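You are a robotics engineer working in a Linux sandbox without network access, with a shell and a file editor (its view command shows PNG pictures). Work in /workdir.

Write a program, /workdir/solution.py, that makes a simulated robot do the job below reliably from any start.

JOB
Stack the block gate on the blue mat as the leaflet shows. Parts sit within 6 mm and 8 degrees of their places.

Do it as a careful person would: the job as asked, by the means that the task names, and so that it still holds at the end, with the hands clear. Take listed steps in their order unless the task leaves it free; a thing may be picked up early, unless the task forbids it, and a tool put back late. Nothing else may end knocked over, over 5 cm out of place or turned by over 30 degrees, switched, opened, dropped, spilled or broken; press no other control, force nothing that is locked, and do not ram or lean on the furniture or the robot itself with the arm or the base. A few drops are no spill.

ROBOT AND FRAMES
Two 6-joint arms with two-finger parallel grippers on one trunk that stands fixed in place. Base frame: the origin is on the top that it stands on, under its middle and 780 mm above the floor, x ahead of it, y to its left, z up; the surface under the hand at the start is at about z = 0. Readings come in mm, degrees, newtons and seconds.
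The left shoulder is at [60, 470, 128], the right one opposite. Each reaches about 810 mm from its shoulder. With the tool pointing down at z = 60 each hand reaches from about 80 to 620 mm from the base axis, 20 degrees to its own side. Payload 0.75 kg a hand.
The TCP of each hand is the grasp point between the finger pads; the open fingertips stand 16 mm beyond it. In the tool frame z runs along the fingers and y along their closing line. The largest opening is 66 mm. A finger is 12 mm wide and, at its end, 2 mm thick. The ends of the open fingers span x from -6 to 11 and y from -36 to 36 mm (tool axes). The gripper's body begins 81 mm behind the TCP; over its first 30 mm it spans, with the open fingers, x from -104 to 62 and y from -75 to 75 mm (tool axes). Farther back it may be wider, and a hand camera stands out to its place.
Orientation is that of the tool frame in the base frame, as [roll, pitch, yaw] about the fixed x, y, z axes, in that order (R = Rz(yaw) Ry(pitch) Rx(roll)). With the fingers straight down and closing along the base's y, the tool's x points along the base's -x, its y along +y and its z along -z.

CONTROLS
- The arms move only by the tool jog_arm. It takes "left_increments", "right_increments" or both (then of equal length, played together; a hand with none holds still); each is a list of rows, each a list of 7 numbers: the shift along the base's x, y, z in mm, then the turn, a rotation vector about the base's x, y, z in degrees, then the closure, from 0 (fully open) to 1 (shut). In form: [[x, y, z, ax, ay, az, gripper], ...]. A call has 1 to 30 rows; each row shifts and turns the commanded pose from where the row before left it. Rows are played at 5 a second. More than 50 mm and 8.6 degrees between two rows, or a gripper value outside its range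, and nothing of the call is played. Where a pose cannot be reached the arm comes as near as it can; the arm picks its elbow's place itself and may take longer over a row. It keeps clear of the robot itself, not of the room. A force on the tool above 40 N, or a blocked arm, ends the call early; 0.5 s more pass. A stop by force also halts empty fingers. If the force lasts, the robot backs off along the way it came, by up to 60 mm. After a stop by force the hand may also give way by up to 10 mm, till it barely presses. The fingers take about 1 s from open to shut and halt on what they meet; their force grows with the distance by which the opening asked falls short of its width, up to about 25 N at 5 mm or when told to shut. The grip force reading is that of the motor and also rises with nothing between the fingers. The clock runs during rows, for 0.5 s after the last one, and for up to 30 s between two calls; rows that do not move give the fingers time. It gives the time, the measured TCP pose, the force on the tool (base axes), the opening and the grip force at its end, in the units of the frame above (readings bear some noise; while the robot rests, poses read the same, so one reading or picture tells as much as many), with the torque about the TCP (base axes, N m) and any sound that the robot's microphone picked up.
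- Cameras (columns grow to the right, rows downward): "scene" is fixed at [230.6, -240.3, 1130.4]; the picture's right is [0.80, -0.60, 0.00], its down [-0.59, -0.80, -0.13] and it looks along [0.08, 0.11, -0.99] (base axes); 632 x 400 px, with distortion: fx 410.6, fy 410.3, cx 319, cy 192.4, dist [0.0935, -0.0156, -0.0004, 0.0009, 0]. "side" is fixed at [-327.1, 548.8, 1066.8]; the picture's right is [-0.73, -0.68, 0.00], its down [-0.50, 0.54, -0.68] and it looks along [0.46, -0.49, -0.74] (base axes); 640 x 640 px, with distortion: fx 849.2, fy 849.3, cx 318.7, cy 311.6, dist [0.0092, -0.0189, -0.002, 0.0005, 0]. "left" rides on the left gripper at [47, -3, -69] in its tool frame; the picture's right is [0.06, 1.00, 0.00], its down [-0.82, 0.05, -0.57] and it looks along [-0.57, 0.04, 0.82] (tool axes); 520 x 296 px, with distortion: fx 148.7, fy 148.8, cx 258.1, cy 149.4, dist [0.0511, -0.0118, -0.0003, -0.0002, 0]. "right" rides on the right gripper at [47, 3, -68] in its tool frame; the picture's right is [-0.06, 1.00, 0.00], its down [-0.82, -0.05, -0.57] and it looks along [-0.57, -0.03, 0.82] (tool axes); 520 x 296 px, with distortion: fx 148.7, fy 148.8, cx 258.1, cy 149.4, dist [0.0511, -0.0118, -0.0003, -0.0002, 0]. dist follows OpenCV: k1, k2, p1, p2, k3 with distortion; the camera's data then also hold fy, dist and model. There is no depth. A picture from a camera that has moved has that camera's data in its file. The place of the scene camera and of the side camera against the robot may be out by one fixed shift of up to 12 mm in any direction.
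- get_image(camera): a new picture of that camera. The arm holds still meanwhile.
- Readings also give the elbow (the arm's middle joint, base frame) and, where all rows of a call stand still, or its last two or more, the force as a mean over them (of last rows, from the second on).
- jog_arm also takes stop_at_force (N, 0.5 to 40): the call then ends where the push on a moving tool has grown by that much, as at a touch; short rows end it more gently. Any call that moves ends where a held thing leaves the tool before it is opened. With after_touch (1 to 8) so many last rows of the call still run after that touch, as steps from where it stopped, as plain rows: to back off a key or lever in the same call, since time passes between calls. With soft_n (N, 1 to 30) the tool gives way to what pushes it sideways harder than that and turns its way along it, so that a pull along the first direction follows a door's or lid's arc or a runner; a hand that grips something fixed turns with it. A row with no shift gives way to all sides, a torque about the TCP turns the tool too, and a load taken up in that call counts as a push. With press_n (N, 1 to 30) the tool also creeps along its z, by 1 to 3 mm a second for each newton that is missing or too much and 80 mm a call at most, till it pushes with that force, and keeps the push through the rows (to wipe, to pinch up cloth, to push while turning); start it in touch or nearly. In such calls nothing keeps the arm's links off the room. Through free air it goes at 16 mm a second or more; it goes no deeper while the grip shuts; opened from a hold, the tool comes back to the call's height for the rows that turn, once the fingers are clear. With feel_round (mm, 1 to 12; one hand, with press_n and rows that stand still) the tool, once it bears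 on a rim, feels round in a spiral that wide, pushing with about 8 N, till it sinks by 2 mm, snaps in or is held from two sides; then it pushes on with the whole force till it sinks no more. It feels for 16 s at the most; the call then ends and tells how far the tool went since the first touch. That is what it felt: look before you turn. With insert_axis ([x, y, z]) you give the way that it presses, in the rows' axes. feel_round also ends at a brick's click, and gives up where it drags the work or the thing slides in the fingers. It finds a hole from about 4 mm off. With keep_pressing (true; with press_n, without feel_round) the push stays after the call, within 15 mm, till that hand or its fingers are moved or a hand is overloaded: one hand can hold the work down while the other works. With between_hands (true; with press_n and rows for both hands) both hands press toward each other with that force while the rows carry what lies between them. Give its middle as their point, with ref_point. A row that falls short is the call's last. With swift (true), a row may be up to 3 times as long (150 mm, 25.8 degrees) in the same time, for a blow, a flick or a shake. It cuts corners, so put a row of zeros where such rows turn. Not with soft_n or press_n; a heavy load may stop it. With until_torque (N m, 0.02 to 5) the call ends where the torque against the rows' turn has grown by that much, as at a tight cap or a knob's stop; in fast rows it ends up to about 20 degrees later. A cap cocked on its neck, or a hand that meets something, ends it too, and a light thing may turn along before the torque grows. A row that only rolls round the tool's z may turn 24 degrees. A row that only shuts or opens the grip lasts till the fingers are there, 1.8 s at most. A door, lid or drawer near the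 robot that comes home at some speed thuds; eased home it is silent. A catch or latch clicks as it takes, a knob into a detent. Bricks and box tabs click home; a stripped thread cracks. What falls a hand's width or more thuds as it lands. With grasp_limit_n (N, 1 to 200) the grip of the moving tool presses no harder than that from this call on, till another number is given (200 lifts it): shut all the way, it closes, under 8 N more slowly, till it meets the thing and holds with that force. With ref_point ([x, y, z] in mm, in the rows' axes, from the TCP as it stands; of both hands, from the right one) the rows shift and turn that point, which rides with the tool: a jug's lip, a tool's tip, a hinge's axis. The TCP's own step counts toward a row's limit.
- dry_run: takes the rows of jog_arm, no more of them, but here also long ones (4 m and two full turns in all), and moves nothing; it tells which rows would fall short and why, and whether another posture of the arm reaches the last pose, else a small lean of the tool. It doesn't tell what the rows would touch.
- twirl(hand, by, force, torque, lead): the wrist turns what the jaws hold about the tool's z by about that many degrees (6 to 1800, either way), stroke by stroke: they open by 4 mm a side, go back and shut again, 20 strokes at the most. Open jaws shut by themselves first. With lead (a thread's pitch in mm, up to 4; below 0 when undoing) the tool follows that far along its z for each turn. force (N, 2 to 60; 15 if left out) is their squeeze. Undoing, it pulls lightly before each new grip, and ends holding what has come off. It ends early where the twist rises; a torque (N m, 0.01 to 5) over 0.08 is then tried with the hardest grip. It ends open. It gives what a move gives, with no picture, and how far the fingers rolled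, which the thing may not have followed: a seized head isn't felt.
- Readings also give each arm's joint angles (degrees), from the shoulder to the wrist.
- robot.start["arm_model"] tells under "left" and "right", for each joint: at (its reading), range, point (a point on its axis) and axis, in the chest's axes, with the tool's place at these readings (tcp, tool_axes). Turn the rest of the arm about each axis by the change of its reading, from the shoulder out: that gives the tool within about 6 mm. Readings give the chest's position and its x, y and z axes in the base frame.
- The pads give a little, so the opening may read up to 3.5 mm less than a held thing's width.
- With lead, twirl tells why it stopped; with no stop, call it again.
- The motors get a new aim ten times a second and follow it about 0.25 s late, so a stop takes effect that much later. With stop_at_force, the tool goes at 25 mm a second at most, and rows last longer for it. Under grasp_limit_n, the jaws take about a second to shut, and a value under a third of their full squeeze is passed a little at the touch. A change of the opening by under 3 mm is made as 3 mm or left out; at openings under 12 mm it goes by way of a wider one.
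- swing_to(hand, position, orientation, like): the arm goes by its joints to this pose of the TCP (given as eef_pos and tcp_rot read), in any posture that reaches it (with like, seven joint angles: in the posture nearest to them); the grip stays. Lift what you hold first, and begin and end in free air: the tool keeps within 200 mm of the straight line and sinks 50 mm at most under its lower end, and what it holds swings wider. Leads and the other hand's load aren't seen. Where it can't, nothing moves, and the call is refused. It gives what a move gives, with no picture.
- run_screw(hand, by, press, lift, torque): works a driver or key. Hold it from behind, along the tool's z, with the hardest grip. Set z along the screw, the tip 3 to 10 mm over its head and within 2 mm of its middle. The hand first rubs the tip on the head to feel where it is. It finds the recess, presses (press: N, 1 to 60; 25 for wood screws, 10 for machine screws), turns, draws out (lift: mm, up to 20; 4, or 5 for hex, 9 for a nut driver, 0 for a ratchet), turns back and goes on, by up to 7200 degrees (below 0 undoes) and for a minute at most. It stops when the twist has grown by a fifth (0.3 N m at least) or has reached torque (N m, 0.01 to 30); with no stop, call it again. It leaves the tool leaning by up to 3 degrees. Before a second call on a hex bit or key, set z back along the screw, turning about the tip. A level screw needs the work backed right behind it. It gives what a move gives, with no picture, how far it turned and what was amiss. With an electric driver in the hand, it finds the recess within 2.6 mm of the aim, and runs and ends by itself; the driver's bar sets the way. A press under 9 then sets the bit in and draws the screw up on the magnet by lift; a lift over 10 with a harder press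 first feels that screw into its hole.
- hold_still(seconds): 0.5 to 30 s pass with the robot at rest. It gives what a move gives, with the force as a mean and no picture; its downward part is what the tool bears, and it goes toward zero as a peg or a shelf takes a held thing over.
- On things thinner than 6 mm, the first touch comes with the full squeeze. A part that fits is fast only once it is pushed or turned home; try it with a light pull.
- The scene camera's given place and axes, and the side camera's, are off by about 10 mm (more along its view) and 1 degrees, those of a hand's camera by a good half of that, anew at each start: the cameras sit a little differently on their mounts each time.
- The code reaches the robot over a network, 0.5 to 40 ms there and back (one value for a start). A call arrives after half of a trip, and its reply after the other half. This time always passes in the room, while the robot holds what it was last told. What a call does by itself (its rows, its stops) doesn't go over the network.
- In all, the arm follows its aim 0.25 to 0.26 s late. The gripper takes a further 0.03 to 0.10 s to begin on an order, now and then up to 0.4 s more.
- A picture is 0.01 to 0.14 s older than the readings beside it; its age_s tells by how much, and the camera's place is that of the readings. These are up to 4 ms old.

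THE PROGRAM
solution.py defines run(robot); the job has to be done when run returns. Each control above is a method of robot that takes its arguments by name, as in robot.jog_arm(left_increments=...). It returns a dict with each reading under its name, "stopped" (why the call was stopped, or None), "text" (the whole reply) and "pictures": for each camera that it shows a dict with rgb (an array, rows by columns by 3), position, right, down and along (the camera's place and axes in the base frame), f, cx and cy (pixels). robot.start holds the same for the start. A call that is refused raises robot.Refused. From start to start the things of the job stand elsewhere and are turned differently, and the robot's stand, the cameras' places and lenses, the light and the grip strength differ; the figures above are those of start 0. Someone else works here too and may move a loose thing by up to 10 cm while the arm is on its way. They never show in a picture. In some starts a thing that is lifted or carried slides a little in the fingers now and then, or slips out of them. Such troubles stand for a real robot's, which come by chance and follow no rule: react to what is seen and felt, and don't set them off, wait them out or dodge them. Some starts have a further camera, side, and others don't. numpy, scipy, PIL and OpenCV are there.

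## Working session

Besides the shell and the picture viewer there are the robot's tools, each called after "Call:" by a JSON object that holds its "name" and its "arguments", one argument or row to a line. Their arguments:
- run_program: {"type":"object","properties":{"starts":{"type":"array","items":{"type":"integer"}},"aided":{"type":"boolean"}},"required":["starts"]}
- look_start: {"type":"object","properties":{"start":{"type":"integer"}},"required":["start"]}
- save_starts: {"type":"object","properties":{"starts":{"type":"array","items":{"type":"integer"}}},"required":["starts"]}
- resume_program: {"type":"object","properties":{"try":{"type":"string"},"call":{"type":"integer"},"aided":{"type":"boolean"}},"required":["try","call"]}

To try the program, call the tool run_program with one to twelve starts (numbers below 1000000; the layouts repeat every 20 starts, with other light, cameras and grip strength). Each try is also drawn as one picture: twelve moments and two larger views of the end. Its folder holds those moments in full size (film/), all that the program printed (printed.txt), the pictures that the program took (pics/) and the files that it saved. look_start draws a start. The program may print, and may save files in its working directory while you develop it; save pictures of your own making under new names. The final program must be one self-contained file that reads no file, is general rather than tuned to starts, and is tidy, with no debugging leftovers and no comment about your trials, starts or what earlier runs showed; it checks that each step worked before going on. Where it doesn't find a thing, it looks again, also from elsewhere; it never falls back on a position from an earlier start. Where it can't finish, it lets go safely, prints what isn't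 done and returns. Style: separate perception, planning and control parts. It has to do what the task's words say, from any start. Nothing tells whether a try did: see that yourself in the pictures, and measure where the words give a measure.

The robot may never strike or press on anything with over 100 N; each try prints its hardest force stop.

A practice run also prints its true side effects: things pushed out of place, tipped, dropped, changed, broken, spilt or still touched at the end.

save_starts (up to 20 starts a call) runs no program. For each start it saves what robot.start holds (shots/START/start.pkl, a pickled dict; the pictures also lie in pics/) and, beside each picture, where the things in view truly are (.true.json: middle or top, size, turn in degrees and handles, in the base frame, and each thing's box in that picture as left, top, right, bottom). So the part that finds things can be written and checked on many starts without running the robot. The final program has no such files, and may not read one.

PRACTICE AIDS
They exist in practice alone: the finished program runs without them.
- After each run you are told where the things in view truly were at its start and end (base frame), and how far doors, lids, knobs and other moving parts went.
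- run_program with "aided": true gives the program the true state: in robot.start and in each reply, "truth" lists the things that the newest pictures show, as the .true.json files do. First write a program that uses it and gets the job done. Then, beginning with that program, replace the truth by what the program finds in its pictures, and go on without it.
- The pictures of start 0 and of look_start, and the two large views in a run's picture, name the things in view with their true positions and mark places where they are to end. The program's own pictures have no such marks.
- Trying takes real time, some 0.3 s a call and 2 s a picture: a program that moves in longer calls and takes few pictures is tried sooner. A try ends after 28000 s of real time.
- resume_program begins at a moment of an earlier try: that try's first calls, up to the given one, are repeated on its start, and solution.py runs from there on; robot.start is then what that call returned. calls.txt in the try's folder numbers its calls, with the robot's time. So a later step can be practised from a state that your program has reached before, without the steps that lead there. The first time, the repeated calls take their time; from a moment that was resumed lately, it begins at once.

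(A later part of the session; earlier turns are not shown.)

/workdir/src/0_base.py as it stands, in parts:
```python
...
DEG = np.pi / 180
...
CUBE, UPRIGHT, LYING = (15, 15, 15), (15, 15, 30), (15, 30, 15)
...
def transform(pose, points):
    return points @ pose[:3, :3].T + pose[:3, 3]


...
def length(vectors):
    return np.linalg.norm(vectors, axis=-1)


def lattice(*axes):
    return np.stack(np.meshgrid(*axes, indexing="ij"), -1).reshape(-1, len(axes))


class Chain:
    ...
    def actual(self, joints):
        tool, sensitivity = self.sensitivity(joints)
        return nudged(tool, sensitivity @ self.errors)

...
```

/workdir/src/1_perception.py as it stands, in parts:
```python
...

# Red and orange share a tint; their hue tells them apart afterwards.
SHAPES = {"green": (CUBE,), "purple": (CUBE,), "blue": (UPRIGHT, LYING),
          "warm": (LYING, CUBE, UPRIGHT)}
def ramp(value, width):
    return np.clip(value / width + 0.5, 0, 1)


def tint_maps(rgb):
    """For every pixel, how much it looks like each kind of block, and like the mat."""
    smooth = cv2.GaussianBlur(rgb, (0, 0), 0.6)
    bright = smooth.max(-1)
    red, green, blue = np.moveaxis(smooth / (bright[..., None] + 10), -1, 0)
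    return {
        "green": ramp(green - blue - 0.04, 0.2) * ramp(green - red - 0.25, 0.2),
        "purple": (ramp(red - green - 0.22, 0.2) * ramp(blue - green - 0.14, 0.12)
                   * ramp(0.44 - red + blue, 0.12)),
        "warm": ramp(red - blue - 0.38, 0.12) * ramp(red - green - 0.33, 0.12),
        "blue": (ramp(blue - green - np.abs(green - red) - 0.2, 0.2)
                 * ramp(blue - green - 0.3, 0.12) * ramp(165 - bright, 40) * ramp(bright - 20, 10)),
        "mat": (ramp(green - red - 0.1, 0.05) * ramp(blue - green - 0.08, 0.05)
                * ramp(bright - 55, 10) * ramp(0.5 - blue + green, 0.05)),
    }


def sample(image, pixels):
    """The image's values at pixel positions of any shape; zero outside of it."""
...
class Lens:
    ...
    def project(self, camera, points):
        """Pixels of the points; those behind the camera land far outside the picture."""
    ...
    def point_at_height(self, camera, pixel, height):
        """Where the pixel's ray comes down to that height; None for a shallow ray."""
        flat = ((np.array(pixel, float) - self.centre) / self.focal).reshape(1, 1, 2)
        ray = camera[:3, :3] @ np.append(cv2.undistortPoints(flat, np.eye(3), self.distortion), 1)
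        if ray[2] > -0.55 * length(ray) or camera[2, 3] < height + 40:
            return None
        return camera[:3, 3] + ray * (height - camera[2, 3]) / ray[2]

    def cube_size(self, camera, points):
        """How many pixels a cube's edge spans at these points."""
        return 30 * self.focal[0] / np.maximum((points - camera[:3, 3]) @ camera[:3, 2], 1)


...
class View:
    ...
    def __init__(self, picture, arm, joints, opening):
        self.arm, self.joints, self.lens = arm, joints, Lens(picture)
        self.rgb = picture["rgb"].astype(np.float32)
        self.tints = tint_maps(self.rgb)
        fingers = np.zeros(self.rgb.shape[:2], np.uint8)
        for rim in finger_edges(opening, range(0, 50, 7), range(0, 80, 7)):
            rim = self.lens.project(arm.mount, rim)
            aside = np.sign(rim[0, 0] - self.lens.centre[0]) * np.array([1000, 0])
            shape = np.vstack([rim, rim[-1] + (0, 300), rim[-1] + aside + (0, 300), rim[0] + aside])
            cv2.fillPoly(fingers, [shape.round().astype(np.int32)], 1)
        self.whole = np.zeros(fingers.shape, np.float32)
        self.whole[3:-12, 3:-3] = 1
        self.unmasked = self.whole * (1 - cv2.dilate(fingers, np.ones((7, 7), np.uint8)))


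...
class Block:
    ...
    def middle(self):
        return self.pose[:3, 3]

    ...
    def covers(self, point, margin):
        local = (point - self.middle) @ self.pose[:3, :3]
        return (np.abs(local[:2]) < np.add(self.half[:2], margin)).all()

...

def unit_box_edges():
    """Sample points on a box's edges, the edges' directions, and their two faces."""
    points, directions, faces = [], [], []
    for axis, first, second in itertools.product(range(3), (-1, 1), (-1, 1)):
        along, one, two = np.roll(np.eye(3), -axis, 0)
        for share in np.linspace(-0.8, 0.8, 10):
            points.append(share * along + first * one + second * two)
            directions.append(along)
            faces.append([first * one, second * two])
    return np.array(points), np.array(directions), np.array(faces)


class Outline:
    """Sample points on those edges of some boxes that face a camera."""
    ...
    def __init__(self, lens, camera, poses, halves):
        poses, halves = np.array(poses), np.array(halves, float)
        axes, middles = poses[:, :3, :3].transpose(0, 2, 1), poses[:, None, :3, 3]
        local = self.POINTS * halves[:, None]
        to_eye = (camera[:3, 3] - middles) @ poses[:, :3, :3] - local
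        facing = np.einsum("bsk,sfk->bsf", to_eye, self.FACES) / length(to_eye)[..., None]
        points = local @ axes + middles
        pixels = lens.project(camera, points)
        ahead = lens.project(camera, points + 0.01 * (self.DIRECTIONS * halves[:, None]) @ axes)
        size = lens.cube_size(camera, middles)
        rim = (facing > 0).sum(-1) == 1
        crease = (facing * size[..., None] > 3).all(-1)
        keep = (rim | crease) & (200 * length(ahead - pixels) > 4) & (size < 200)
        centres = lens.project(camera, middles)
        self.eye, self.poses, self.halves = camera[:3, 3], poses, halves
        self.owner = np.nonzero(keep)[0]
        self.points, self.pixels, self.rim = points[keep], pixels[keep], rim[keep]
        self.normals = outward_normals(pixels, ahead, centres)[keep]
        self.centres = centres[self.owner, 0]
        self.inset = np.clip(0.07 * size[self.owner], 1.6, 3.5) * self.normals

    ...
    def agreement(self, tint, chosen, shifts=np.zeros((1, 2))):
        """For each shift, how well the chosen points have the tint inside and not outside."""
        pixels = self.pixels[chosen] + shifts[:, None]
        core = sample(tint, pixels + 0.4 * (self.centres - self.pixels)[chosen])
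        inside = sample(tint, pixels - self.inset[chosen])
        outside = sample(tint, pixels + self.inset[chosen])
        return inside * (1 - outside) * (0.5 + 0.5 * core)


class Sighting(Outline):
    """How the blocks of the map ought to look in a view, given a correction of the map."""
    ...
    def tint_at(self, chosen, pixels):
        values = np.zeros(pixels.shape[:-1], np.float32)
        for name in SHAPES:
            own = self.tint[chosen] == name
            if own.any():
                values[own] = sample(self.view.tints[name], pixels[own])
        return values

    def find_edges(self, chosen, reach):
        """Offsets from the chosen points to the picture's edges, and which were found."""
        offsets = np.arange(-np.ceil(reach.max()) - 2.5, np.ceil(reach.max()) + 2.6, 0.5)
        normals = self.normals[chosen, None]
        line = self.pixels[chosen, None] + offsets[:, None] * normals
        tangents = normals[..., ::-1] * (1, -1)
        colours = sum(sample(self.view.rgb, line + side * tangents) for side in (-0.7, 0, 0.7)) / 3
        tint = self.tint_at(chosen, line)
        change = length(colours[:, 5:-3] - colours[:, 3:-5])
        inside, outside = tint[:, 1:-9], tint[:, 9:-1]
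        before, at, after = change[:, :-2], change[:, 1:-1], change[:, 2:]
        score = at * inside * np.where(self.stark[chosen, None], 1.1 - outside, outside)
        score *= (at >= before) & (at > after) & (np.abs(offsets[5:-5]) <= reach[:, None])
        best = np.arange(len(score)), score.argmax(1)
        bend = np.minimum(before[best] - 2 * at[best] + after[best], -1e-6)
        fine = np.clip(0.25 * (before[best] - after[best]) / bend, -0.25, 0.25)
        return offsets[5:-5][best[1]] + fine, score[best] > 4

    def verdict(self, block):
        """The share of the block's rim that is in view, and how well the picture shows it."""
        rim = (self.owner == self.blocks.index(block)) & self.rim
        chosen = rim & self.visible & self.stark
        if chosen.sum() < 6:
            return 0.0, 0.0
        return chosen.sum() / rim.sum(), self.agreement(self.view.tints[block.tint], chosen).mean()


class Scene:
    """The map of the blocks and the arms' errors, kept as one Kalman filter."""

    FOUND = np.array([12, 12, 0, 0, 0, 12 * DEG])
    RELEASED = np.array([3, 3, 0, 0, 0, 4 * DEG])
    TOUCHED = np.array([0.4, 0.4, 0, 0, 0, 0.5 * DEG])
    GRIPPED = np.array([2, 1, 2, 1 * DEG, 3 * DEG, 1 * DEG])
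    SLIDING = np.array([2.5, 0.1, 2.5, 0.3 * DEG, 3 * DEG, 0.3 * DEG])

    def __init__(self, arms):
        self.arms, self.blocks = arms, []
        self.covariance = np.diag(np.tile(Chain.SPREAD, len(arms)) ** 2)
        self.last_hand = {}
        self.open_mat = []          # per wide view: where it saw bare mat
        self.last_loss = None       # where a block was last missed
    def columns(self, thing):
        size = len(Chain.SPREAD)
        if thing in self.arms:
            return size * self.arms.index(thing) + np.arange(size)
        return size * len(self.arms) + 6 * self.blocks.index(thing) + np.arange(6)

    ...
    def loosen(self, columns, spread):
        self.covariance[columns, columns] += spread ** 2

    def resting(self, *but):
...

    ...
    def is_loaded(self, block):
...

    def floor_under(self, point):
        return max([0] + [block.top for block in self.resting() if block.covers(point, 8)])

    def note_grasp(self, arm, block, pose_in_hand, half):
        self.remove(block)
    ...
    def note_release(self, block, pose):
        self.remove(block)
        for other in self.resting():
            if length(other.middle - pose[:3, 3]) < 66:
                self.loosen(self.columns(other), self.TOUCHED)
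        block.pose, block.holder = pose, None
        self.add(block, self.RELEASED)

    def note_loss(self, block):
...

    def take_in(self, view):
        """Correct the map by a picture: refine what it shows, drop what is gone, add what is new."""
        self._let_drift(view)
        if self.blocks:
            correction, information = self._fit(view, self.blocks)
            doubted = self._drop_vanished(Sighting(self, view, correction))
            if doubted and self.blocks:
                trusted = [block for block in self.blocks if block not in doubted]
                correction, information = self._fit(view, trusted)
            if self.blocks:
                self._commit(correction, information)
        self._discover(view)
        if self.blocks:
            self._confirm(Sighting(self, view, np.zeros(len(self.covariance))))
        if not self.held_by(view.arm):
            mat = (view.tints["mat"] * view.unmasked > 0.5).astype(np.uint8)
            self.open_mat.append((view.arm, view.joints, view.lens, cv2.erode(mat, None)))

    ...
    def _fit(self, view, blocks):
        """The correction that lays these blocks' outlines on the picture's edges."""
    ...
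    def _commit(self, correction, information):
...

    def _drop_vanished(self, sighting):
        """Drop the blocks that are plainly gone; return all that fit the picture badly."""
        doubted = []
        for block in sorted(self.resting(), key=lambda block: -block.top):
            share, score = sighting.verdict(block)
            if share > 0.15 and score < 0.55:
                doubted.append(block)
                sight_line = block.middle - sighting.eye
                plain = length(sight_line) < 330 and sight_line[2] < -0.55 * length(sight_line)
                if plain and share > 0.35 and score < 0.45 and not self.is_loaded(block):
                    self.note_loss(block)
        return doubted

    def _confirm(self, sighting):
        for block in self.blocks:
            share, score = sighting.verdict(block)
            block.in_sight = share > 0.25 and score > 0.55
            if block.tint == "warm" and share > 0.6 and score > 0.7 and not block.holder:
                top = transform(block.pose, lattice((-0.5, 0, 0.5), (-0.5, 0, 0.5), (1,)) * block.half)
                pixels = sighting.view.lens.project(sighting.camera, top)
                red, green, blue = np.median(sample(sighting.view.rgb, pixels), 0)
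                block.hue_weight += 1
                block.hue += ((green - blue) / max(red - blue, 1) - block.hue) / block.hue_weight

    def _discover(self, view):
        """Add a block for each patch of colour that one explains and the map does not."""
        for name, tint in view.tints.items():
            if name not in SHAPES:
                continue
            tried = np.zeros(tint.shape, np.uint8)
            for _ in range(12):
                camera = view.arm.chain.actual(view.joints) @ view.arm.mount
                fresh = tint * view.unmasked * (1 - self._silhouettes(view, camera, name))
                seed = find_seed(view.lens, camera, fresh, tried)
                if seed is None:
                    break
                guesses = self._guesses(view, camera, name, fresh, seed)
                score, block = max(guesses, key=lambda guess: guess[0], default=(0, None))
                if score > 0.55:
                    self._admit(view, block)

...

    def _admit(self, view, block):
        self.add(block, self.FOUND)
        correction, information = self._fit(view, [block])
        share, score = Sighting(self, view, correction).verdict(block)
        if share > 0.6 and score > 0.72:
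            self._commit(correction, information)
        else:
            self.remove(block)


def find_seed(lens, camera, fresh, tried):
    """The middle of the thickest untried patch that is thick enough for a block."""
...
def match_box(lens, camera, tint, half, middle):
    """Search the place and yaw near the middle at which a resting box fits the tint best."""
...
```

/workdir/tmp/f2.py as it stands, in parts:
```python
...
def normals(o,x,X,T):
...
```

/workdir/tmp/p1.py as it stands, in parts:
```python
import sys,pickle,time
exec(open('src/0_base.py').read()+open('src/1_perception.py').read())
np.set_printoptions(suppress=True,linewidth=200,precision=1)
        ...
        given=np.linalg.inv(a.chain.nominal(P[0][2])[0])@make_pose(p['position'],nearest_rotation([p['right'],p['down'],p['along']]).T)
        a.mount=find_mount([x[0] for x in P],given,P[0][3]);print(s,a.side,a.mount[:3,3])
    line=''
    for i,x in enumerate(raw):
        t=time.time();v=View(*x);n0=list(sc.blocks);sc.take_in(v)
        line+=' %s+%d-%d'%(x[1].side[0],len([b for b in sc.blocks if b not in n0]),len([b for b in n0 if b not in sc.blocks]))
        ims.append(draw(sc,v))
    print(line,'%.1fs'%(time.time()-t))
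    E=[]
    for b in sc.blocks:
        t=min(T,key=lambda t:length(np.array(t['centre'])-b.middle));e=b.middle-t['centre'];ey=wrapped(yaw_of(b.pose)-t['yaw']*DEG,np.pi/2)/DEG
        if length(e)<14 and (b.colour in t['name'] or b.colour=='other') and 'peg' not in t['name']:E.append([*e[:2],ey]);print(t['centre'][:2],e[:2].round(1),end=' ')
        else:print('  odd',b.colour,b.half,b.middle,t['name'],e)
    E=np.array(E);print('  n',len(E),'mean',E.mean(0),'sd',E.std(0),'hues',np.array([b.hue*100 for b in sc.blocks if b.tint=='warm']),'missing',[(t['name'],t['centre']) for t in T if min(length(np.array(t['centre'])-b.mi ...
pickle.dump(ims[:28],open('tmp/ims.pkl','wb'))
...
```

```bash
cd /workdir; python3 - <<'E'
s=open('src/1_perception.py').read()
def rep(a,b):
    global s
    assert s.count(a)==1,a
    s=s.replace(a,b)
rep('''    return {
        "green"''','''    navy = (ramp(blue - green - 1.5 * np.maximum(green - red, 0) - 0.14, 0.14)
            * ramp(0.24 - red + green, 0.1) * ramp(bright - 18, 10))
    glare = ramp(0.1 - np.abs(red - green), 0.05) * ramp(blue - green, 0.06) * ramp(bright - 55, 16)
    return {
        "green"''')
rep('''        "blue": (ramp(blue - green - np.abs(green - red) - 0.2, 0.2)
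                 * ramp(blue - green - 0.3, 0.12) * ramp(165 - bright, 40) * ramp(bright - 20, 10)),
''','''        "blue": np.maximum(navy, 0.8 * glare) * ramp(180 - bright, 40),
''')
rep('''        self.rgb = picture["rgb"].astype(np.float32)
''','''        self.rgb = picture["rgb"].astype(np.float32)
        self.light = self.rgb ** GAMMA
''')
rep('''        colours = sum(sample(self.view.rgb, line + side * tangents) for side in (-0.7, 0, 0.7)) / 3
''','''        colours = sum(sample(self.view.light, line + side * tangents) for side in (-0.7, 0, 0.7)) / 3
        colours /= GAMMA * (colours.mean(1, keepdims=True) + 20 ** GAMMA) ** (1 - 1 / GAMMA)
''')
rep('''# Red and orange''','''GAMMA = 2.2                         # edges are located in linear light
CHAMFER = 0.7                       # of the blocks' edges

# Red and orange''')
rep('''        points = local @ axes + middles
        pixels = lens.project(camera, points)
        ahead = lens.project(camera, points + 0.01 * (self.DIRECTIONS * halves[:, None]) @ axes)
        size = lens.cube_size(camera, middles)
        rim = (facing > 0).sum(-1) == 1
''','''        rim = (facing > 0).sum(-1) == 1
        cut = np.where(rim[..., None], np.abs(facing) > np.abs(facing[..., ::-1]), 0.5)
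        points = (local - CHAMFER * np.einsum("bsf,sfk->bsk", cut, self.FACES)) @ axes + middles
        pixels = lens.project(camera, points)
        ahead = lens.project(camera, points + 0.01 * (self.DIRECTIONS * halves[:, None]) @ axes)
        size = lens.cube_size(camera, middles)
''')
rep(s[s.index('        doubted = []\n'):s.index('    def _confirm')],'''        doubted = []
        for block in sorted(self.resting(), key=lambda block: -block.top):
            share, score = sighting.verdict(block)
            sight_line = block.middle - sighting.eye
            plain = length(sight_line) < 330 and sight_line[2] < -0.55 * length(sight_line)
            if plain and share > 0.35 and not self.is_loaded(block) and score < 0.85:
                seed = sighting.view.lens.project(sighting.camera, block.middle)
                if score < 0.45 or self._best_guess(
                        sighting.view, sighting.camera, block.tint, seed, block)[0] > score + 0.12:
                    self.note_loss(block)
            if block not in self.blocks or share > 0.15 and score < 0.55:
                doubted.append(block)
        return doubted

''')
rep(s[s.index('        for name, tint in view.tints.items():'):s.index('    def _admit')],'''        for name in SHAPES:
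            tried = np.zeros(view.whole.shape, np.uint8)
            for _ in range(14):
                camera = view.arm.chain.actual(view.joints) @ view.arm.mount
                seed = find_seed(view.lens, camera, self._unexplained(view, camera, name), tried)
                if seed is None:
                    break
                score, block = self._best_guess(view, camera, name, seed)
                if score > 0.55:
                    self._admit(view, block)

    def _unexplained(self, view, camera, name, but=None):
        """The tint map without the fingers and the known blocks."""
        known = np.zeros(view.whole.shape, np.uint8)
        for block in self.blocks:
            pose = view.arm.chain.actual(view.joints) @ block.pose if block.holder else block.pose
            corners = transform(pose, lattice((-1, 1), (-1, 1), (-1, 1)) * block.half)
            in_front = view.lens.cube_size(camera, corners).max() < 400
            if block.tint == name and block is not but and in_front:
                hull = cv2.convexHull(view.lens.project(camera, corners).round().astype(np.int32))
                cv2.fillConvexPoly(known, hull, 1)
        return view.tints[name] * view.unmasked * (1 - cv2.dilate(known, None))

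    def _best_guess(self, view, camera, name, seed, but=None):
        """The score and block that fit the seed best, on the mat or on other blocks."""
        tint, others = self._unexplained(view, camera, name, but), self.resting(but)
        best = 0, None
        for half, floor in itertools.product(SHAPES[name], {0, *(block.top for block in others)}):
            start = view.lens.point_at_height(camera, seed, floor + half[2])
            if start is None or floor and not any(
                    block.top == floor and block.covers(start, 25) for block in others):
                continue
            score, pose = match_box(view.lens, camera, tint, half, start)
            score += 0.03 * (half == UPRIGHT)
            if score > best[0] and floor_under(pose[:3, 3], others) == floor:
                best = score, Block(name, half, pose)
        return best

''')
rep('''    def floor_under(self, point):
        return max([0] + [block.top for block in self.resting() if block.covers(point, 8)])

''','')
rep('''def unit_box_edges''','''def floor_under(point, blocks):
    return max([0] + [block.top for block in blocks if block.covers(point, 8)])


def unit_box_edges''')
open('src/1_perception.py','w').write(s)
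s=open('tmp/p1.py').read()
s=s.replace("E.append([*e[:2],ey]);print(t['centre'][:2],e[:2].round(1),end=' ')","E.append([*e[:2],ey,*t['centre'][:2]])")
s=s.replace("print('  n',len(E),","co=np.linalg.lstsq(np.c_[np.ones(len(E)),E[:,3:]],E[:,:2],rcond=None)[0];print('  scale%',co[1,0].round(3)*100,co[2,1].round(3)*100,end='');E=E[:,:3];print('  n',len(E),").replace("else:print('  odd'","elif b.middle[0]<680:print('  odd'").replace(";print(s,a.side,a.mount[:3,3])","")
s=s.replace("ims=[]\n","ims=[]\nimport os;exec(os.environ.get('X',''))\n").replace("print(line,'%.1fs'%(time.time()-t))","print(s,line.replace('+0','').replace('-0','')) if not os.environ.get('X') else 0").replace("'hues',np.array([b.hue*100 for b in sc.blocks if b.tint=='warm']),","")
open('tmp/p1.py','w').write(s)
E
export OMP_NUM_THREADS=1 OPENBLAS_NUM_THREADS=1; (python3 tmp/p1.py 6 1 3 11 12 15 >tmp/o1 & X='CHAMFER=1.0' python3 tmp/p1.py 6 1 3 11 12 15 > tmp/o2; wait); cat tmp/o1 tmp/o2
```

```text
6  l+4 r+4 l+1-1 r+3 l+3-1 r+1 l r+1 l r+2 l+1 r l r l+1-1 r+1 l+1-1 r l r l+1-1 r l r l r l r
  scale% -0.0 -0.1  n 18 mean [ 1.43 -0.84 -0.16] sd [0.79 0.4  0.54] missing []
1  l+3 r+5 l r+2 l+1 r l+1 r+3 l r+1 l r l r+1-1 l r+1 l r+1 l r-1 l r l r l r+2-1 l r+1-1
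  scale% -0.0 -0.1  n 17 mean [-1.4   0.01  0.74] sd [1.15 1.54 0.71] missing [('long blue block', [340.0, 278.0, 30.0])]
3  l+4 r+3 l+1 r+4 l r+1 l r+1-1 l r+1 l+1 r+1 l r+2-1 l+1-1 r+1 l-1 r l r+1 l r l r l r l r+1
  odd purple (15, 15, 15) [ 441.34 -314.86   15.  ] purple block [ 7.34 13.14  0.  ]
  odd other (15, 15, 15) [ 408.76 -432.57   15.  ] orange block [ 8.76 13.43  0.  ]
  odd purple (15, 15, 15) [ 473.18 -247.74   15.  ] purple block [ 6.18 13.26  0.  ]
  odd blue (15, 15, 30) [ 591.53 -240.59   30.  ] long blue block [ 6.53 15.41  0.  ]
  odd other (15, 15, 15) [ 509.01 -432.2    15.  ] orange block [ 9.01 13.8   0.  ]
  odd other (15, 15, 15) [ 609.36 -432.7    15.  ] orange block [ 9.36 15.3   0.  ]
  odd green (15, 15, 15) [ 520.41 -350.45   15.  ] green block [ 7.41 14.55  0.  ]
  scale% 0.1 -0.4  n 11 mean [-0.85  8.2   1.03] sd [5.41 2.22 0.52] missing [('purple block', [434.0, -328.0, 15.0]), ('purple block', [467.0, -261.0, 15.0]), ('green block', [513.0, -365.0, 15.0]), ('long blue block', [585.0, -256.0, 30.0]), ('orange block', [500.0, -446.0, 15.0]), ('orange block', [400.0, -446.0, 15.0]), ('orange block', [600.0, -448.0, 15.0])]
11  l+4 r+6 l+1 r+2 l+1 r l r+2 l-1 r+1 l+1 r+1 l r+1-1 l r+1 l+1-2 r l r+1 l-1 r l r l r l+1 r
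  scale% -0.2 -0.5  n 18 mean [ 0.99 -2.7   0.01] sd [1.15 1.05 0.41] missing []
12  l+5 r+6 l+1 r+2 l r+1 l r+1 l r l+1 r l r l r+2 l r l r l r l r l r l r
  scale% -0.6 0.5  n 18 mean [-0.63  0.29 -0.12] sd [1.21 3.19 0.4 ] missing []
15  l+5 r+6 l+2-2 r+2 l+1-1 r+1-1 l r+2 l r l+1 r+1 l r l+1 r+1 l r l r l-1 r l r l r l+1-1 r
  scale% 0.2 -0.0  n 17 mean [ 0.66 -0.75  0.23] sd [1.93 0.79 0.39] missing [('long blue block', [324.0, 261.0, 30.0])]
  scale% -0.5 -0.5  n 18 mean [ 1.15 -0.54 -0.12] sd [1.15 1.12 0.51] missing []
  scale% -0.4 -0.6  n 17 mean [-1.47  0.26  0.41] sd [1.05 2.24 0.45] missing [('long blue block', [340.0, 278.0, 30.0])]
  odd purple (15, 15, 15) [ 439.6  -314.96   15.  ] purple block [ 5.6  13.04  0.  ]
  odd other (15, 15, 15) [ 407.13 -432.46   15.  ] orange block [ 7.13 13.54  0.  ]
  odd blue (15, 15, 30) [ 589.17 -241.11   30.  ] long blue block [ 4.17 14.89 -0.  ]
  odd other (15, 15, 15) [ 506.95 -431.79   15.  ] orange block [ 6.95 14.21  0.  ]
  odd other (15, 15, 15) [ 606.84 -432.34   15.  ] orange block [ 6.84 15.66  0.  ]
  odd green (15, 15, 15) [ 518.27 -350.49   15.  ] green block [ 5.27 14.51  0.  ]
  scale% -0.3 -0.7000000000000001  n 12 mean [-0.92  7.36  0.97] sd [4.79 3.07 0.48] missing [('purple block', [434.0, -328.0, 15.0]), ('green block', [513.0, -365.0, 15.0]), ('long blue block', [585.0, -256.0, 30.0]), ('orange block', [500.0, -446.0, 15.0]), ('orange block', [400.0, -446.0, 15.0]), ('orange block', [600.0, -448.0, 15.0])]
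  scale% -0.6 -0.8999999999999999  n 18 mean [ 0.45 -2.26  0.09] sd [1.34 2.05 0.42] missing []
  scale% -1.0 0.1  n 18 mean [-1.1   0.42 -0.09] sd [1.64 3.32 0.4 ] missing []
  scale% -0.2 -0.3  n 17 mean [ 0.16 -0.53  0.27] sd [1.59 1.53 0.51] missing [('long blue block', [324.0, 261.0, 30.0])]
```

```bash
cd /workdir; python3 - <<'E'
s=open('tmp/p1.py').read()
s=s.replace("sc.take_in(v)\n","sc.take_in(v)\n        for b in n0:\n            if b not in sc.blocks:\n                cam=v.arm.chain.actual(v.joints)@v.arm.mount;u=v.lens.project(cam,b.middle).astype(int).clip([50,50],[470,246]);cut=lambda im:cv2.resize(im[u[1]-50:u[1]+50,u[0]-50:u[0]+50],None,fx=2,fy=2)\n                o=Outline(v.lens,cam,[b.pose],[b.half]);a=cut(v.rgb).astype(np.uint8)[:,:,::-1].copy()\n                for p in o.pixels:cv2.circle(a,tuple(((p+.5-u+50)*2).astype(int).tolist()),0,(0,255,255))\n                DR.append(np.vstack([a,cv2.cvtColor((cut(v.tints[b.tint])*255).astype(np.uint8),cv2.COLOR_GRAY2BGR)]))\n")
s=s.replace("ims=[]\n","ims=[];DR=[]\n")
s+="DR=(DR+[DR[0]*0]*16)[:16];cv2.imwrite('tmp/b.png',np.vstack([np.hstack(DR[:8]),np.hstack(DR[8:])]))\n"
open('tmp/p1.py','w').write(s)
E
python3 tmp/p1.py 6 1 15 11 >/dev/null
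```

```text
(no output)
```

View /workdir/tmp/b.png

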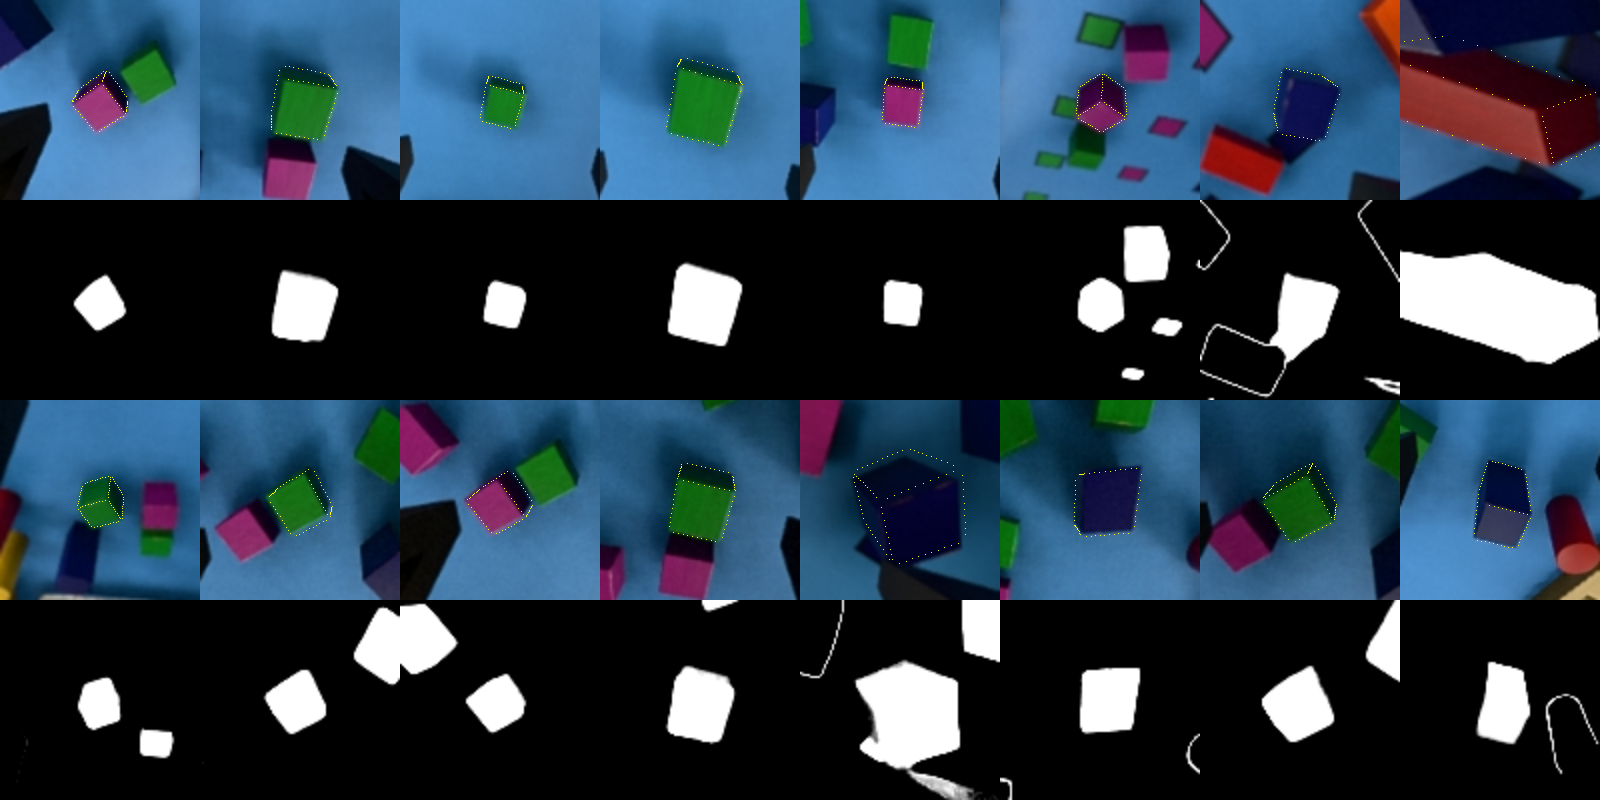

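```bash
cd /workdir; cat > tmp/ed.py <<'E'
class Ed:
    def __init__(s,f): s.f='/workdir/'+f; s.s=open(s.f).read()
    def rep(s,a,b):
        assert s.s.count(a)==1,(s.s.count(a),a)
        s.s=s.s.replace(a,b); return s
    def between(s,a,z,b):
        assert s.s.count(a)==1,(s.s.count(a),a)
        i=s.s.index(a);j=s.s.index(z,i); s.s=s.s[:i]+b+s.s[j:]; return s
    def save(s): open(s.f,'w').write(s.s)
E
python3 - <<'E'
import sys;sys.path.insert(0,'tmp')
from ed import Ed
e=Ed('src/1_perception.py')
e.rep("navy = (ramp(blue - green - 1.5 * np.maximum(green - red, 0) - 0.14, 0.14)","navy = (ramp(blue - green - np.clip(1.5 * (green - red), 0, 0.34) - 0.14, 0.12)")
e.rep("smooth = cv2.GaussianBlur(rgb, (0, 0), 0.6)","smooth = cv2.GaussianBlur(rgb, (0, 0), 0.5)")
e.rep('''        inside = sample(tint, pixels - self.inset[chosen])
        outside = sample(tint, pixels + self.inset[chosen])
''','''        # The bright mat bleeds into dark faces, so the tint ends a little inside the rim.
        inside = sample(tint, pixels - self.inset[chosen] - 0.8 * self.normals[chosen])
        outside = sample(tint, pixels + self.inset[chosen] - 0.3 * self.normals[chosen])
''')
e.rep('''

class Scene:''','''
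    def snugness(self, block):
        """The share of the block's visible rim that lies right on an edge of the picture."""
        chosen = (self.owner == self.blocks.index(block)) & self.visible & self.stark
        return self.find_edges(chosen, np.full(chosen.sum(), 1.0))[1].mean()


class Scene:''')
e.rep("    TOUCHED = np.array([0.4, 0.4, 0, 0, 0, 0.5 * DEG])\n","")
e.rep("RELEASED = np","UNSETTLED = np").rep("self.RELEASED","self.UNSETTLED")
e.between("        for other in self.resting():\n            if length(other.middle - pose","        block.pose, block.holder = pose, None","")
e.between("            correction, information = self._fit(view, self.blocks)\n","        self._discover(view)",'''            doubted = self._review(Sighting(self, view, self._fit(view, self.blocks)[0]))
            trusted = [block for block in self.blocks if block not in doubted]
            if trusted:
                self._commit(*self._fit(view, trusted))
''')
e.between("    def _drop_vanished","    def _confirm",'''    def _review(self, sighting):
        """Drop the blocks that are gone, loosen the nudged ones, return those in doubt."""
        doubted = []
        for block in sorted(self.resting(), key=lambda block: -block.top):
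            share, score = sighting.verdict(block)
            sight_line = block.middle - sighting.eye
            plain = length(sight_line) < 330 and sight_line[2] < -0.55 * length(sight_line)
            if not plain or share < 0.35 or self.is_loaded(block):
                if share > 0.15 and score < 0.55:
                    doubted.append(block)
            elif score < 0.45 or score < 0.85 and self._has_rival(sighting, block, score):
                self.note_loss(block)
            elif sighting.snugness(block) < 0.55:
                self.loosen(self.columns(block), self.UNSETTLED)
        return doubted

    def _has_rival(self, sighting, block, score):
        """Does another shape or place explain the block's pixels clearly better?"""
        seed = sighting.view.lens.project(sighting.camera, block.middle)
        better, rival = self._best_guess(sighting.view, sighting.camera, block.tint, seed, block)
        return better > score + 0.1 and (
            rival.half != block.half or length(rival.middle - block.middle) > 6)

''')
e.save()
E
export OMP_NUM_THREADS=1 OPENBLAS_NUM_THREADS=1; sed -i 's/^DR=(DR+\[DR\[0\]\*0\]/DR=(DR+[np.zeros((400,200,3),np.uint8)]/; s/length(e)<14/length(e)<20/; s/sc.blocks)>14/sc.blocks)>20/' tmp/p1.py; python3 tmp/p1.py 6 1 3 11 12 15
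```

```text
6  l+4 r+4 l+2 r+3 l r+1 l r+1 l r+2 l+1 r l r l r+1 l r l r l r l r l r l r
  scale% -0.0 -0.1  n 18 mean [ 1.28 -0.9  -0.22] sd [0.89 0.4  0.5 ] missing []
1  l+4 r+7 l r+3 l+1 r l+1 r+1 l r+1-1 l+1 r l r l r+1 l r l r l r l r l r l r
  scale% 0.0 -0.2  n 18 mean [-2.11 -0.7   0.37] sd [1.08 1.04 0.42] missing []
3  l+5 r+7 l+1 r+2 l r l r l+1 r+1 l r+1 l r+1 l r l r l r l r l r l r l r
  scale% -0.0 -0.1  n 18 mean [-2.06 -2.42  0.08] sd [0.78 0.66 0.49] missing []
11  l+6 r+7 l-1 r+2 l+1 r l r+2 l r l r+1 l r+1-1 l r+1 l r l r l r l r l r l r
  scale% -0.2 -0.5  n 18 mean [ 1.19 -2.49  0.02] sd [1.2  1.01 0.4 ] missing []
12  l+5 r+6 l+2-1 r+2 l r+1 l r+1 l r l+1 r l r l r+2 l r l r l r l r l r l r
  scale% -0.6 0.5  n 18 mean [-0.29 -0.47 -0.16] sd [1.42 3.17 0.36] missing []
15  l+6 r+8 l r+2-2 l r l r+1 l r+1 l r+1 l r l+1 r+2 l r l r l r l r l r l r
  odd green (15, 15, 15) [ 401.87 -341.03   15.  ] purple block [ -8.13 -28.03   0.  ]
  scale% 0.2 -0.0  n 18 mean [-0.49  0.86  0.35] sd [2.04 0.77 0.38] missing []
```

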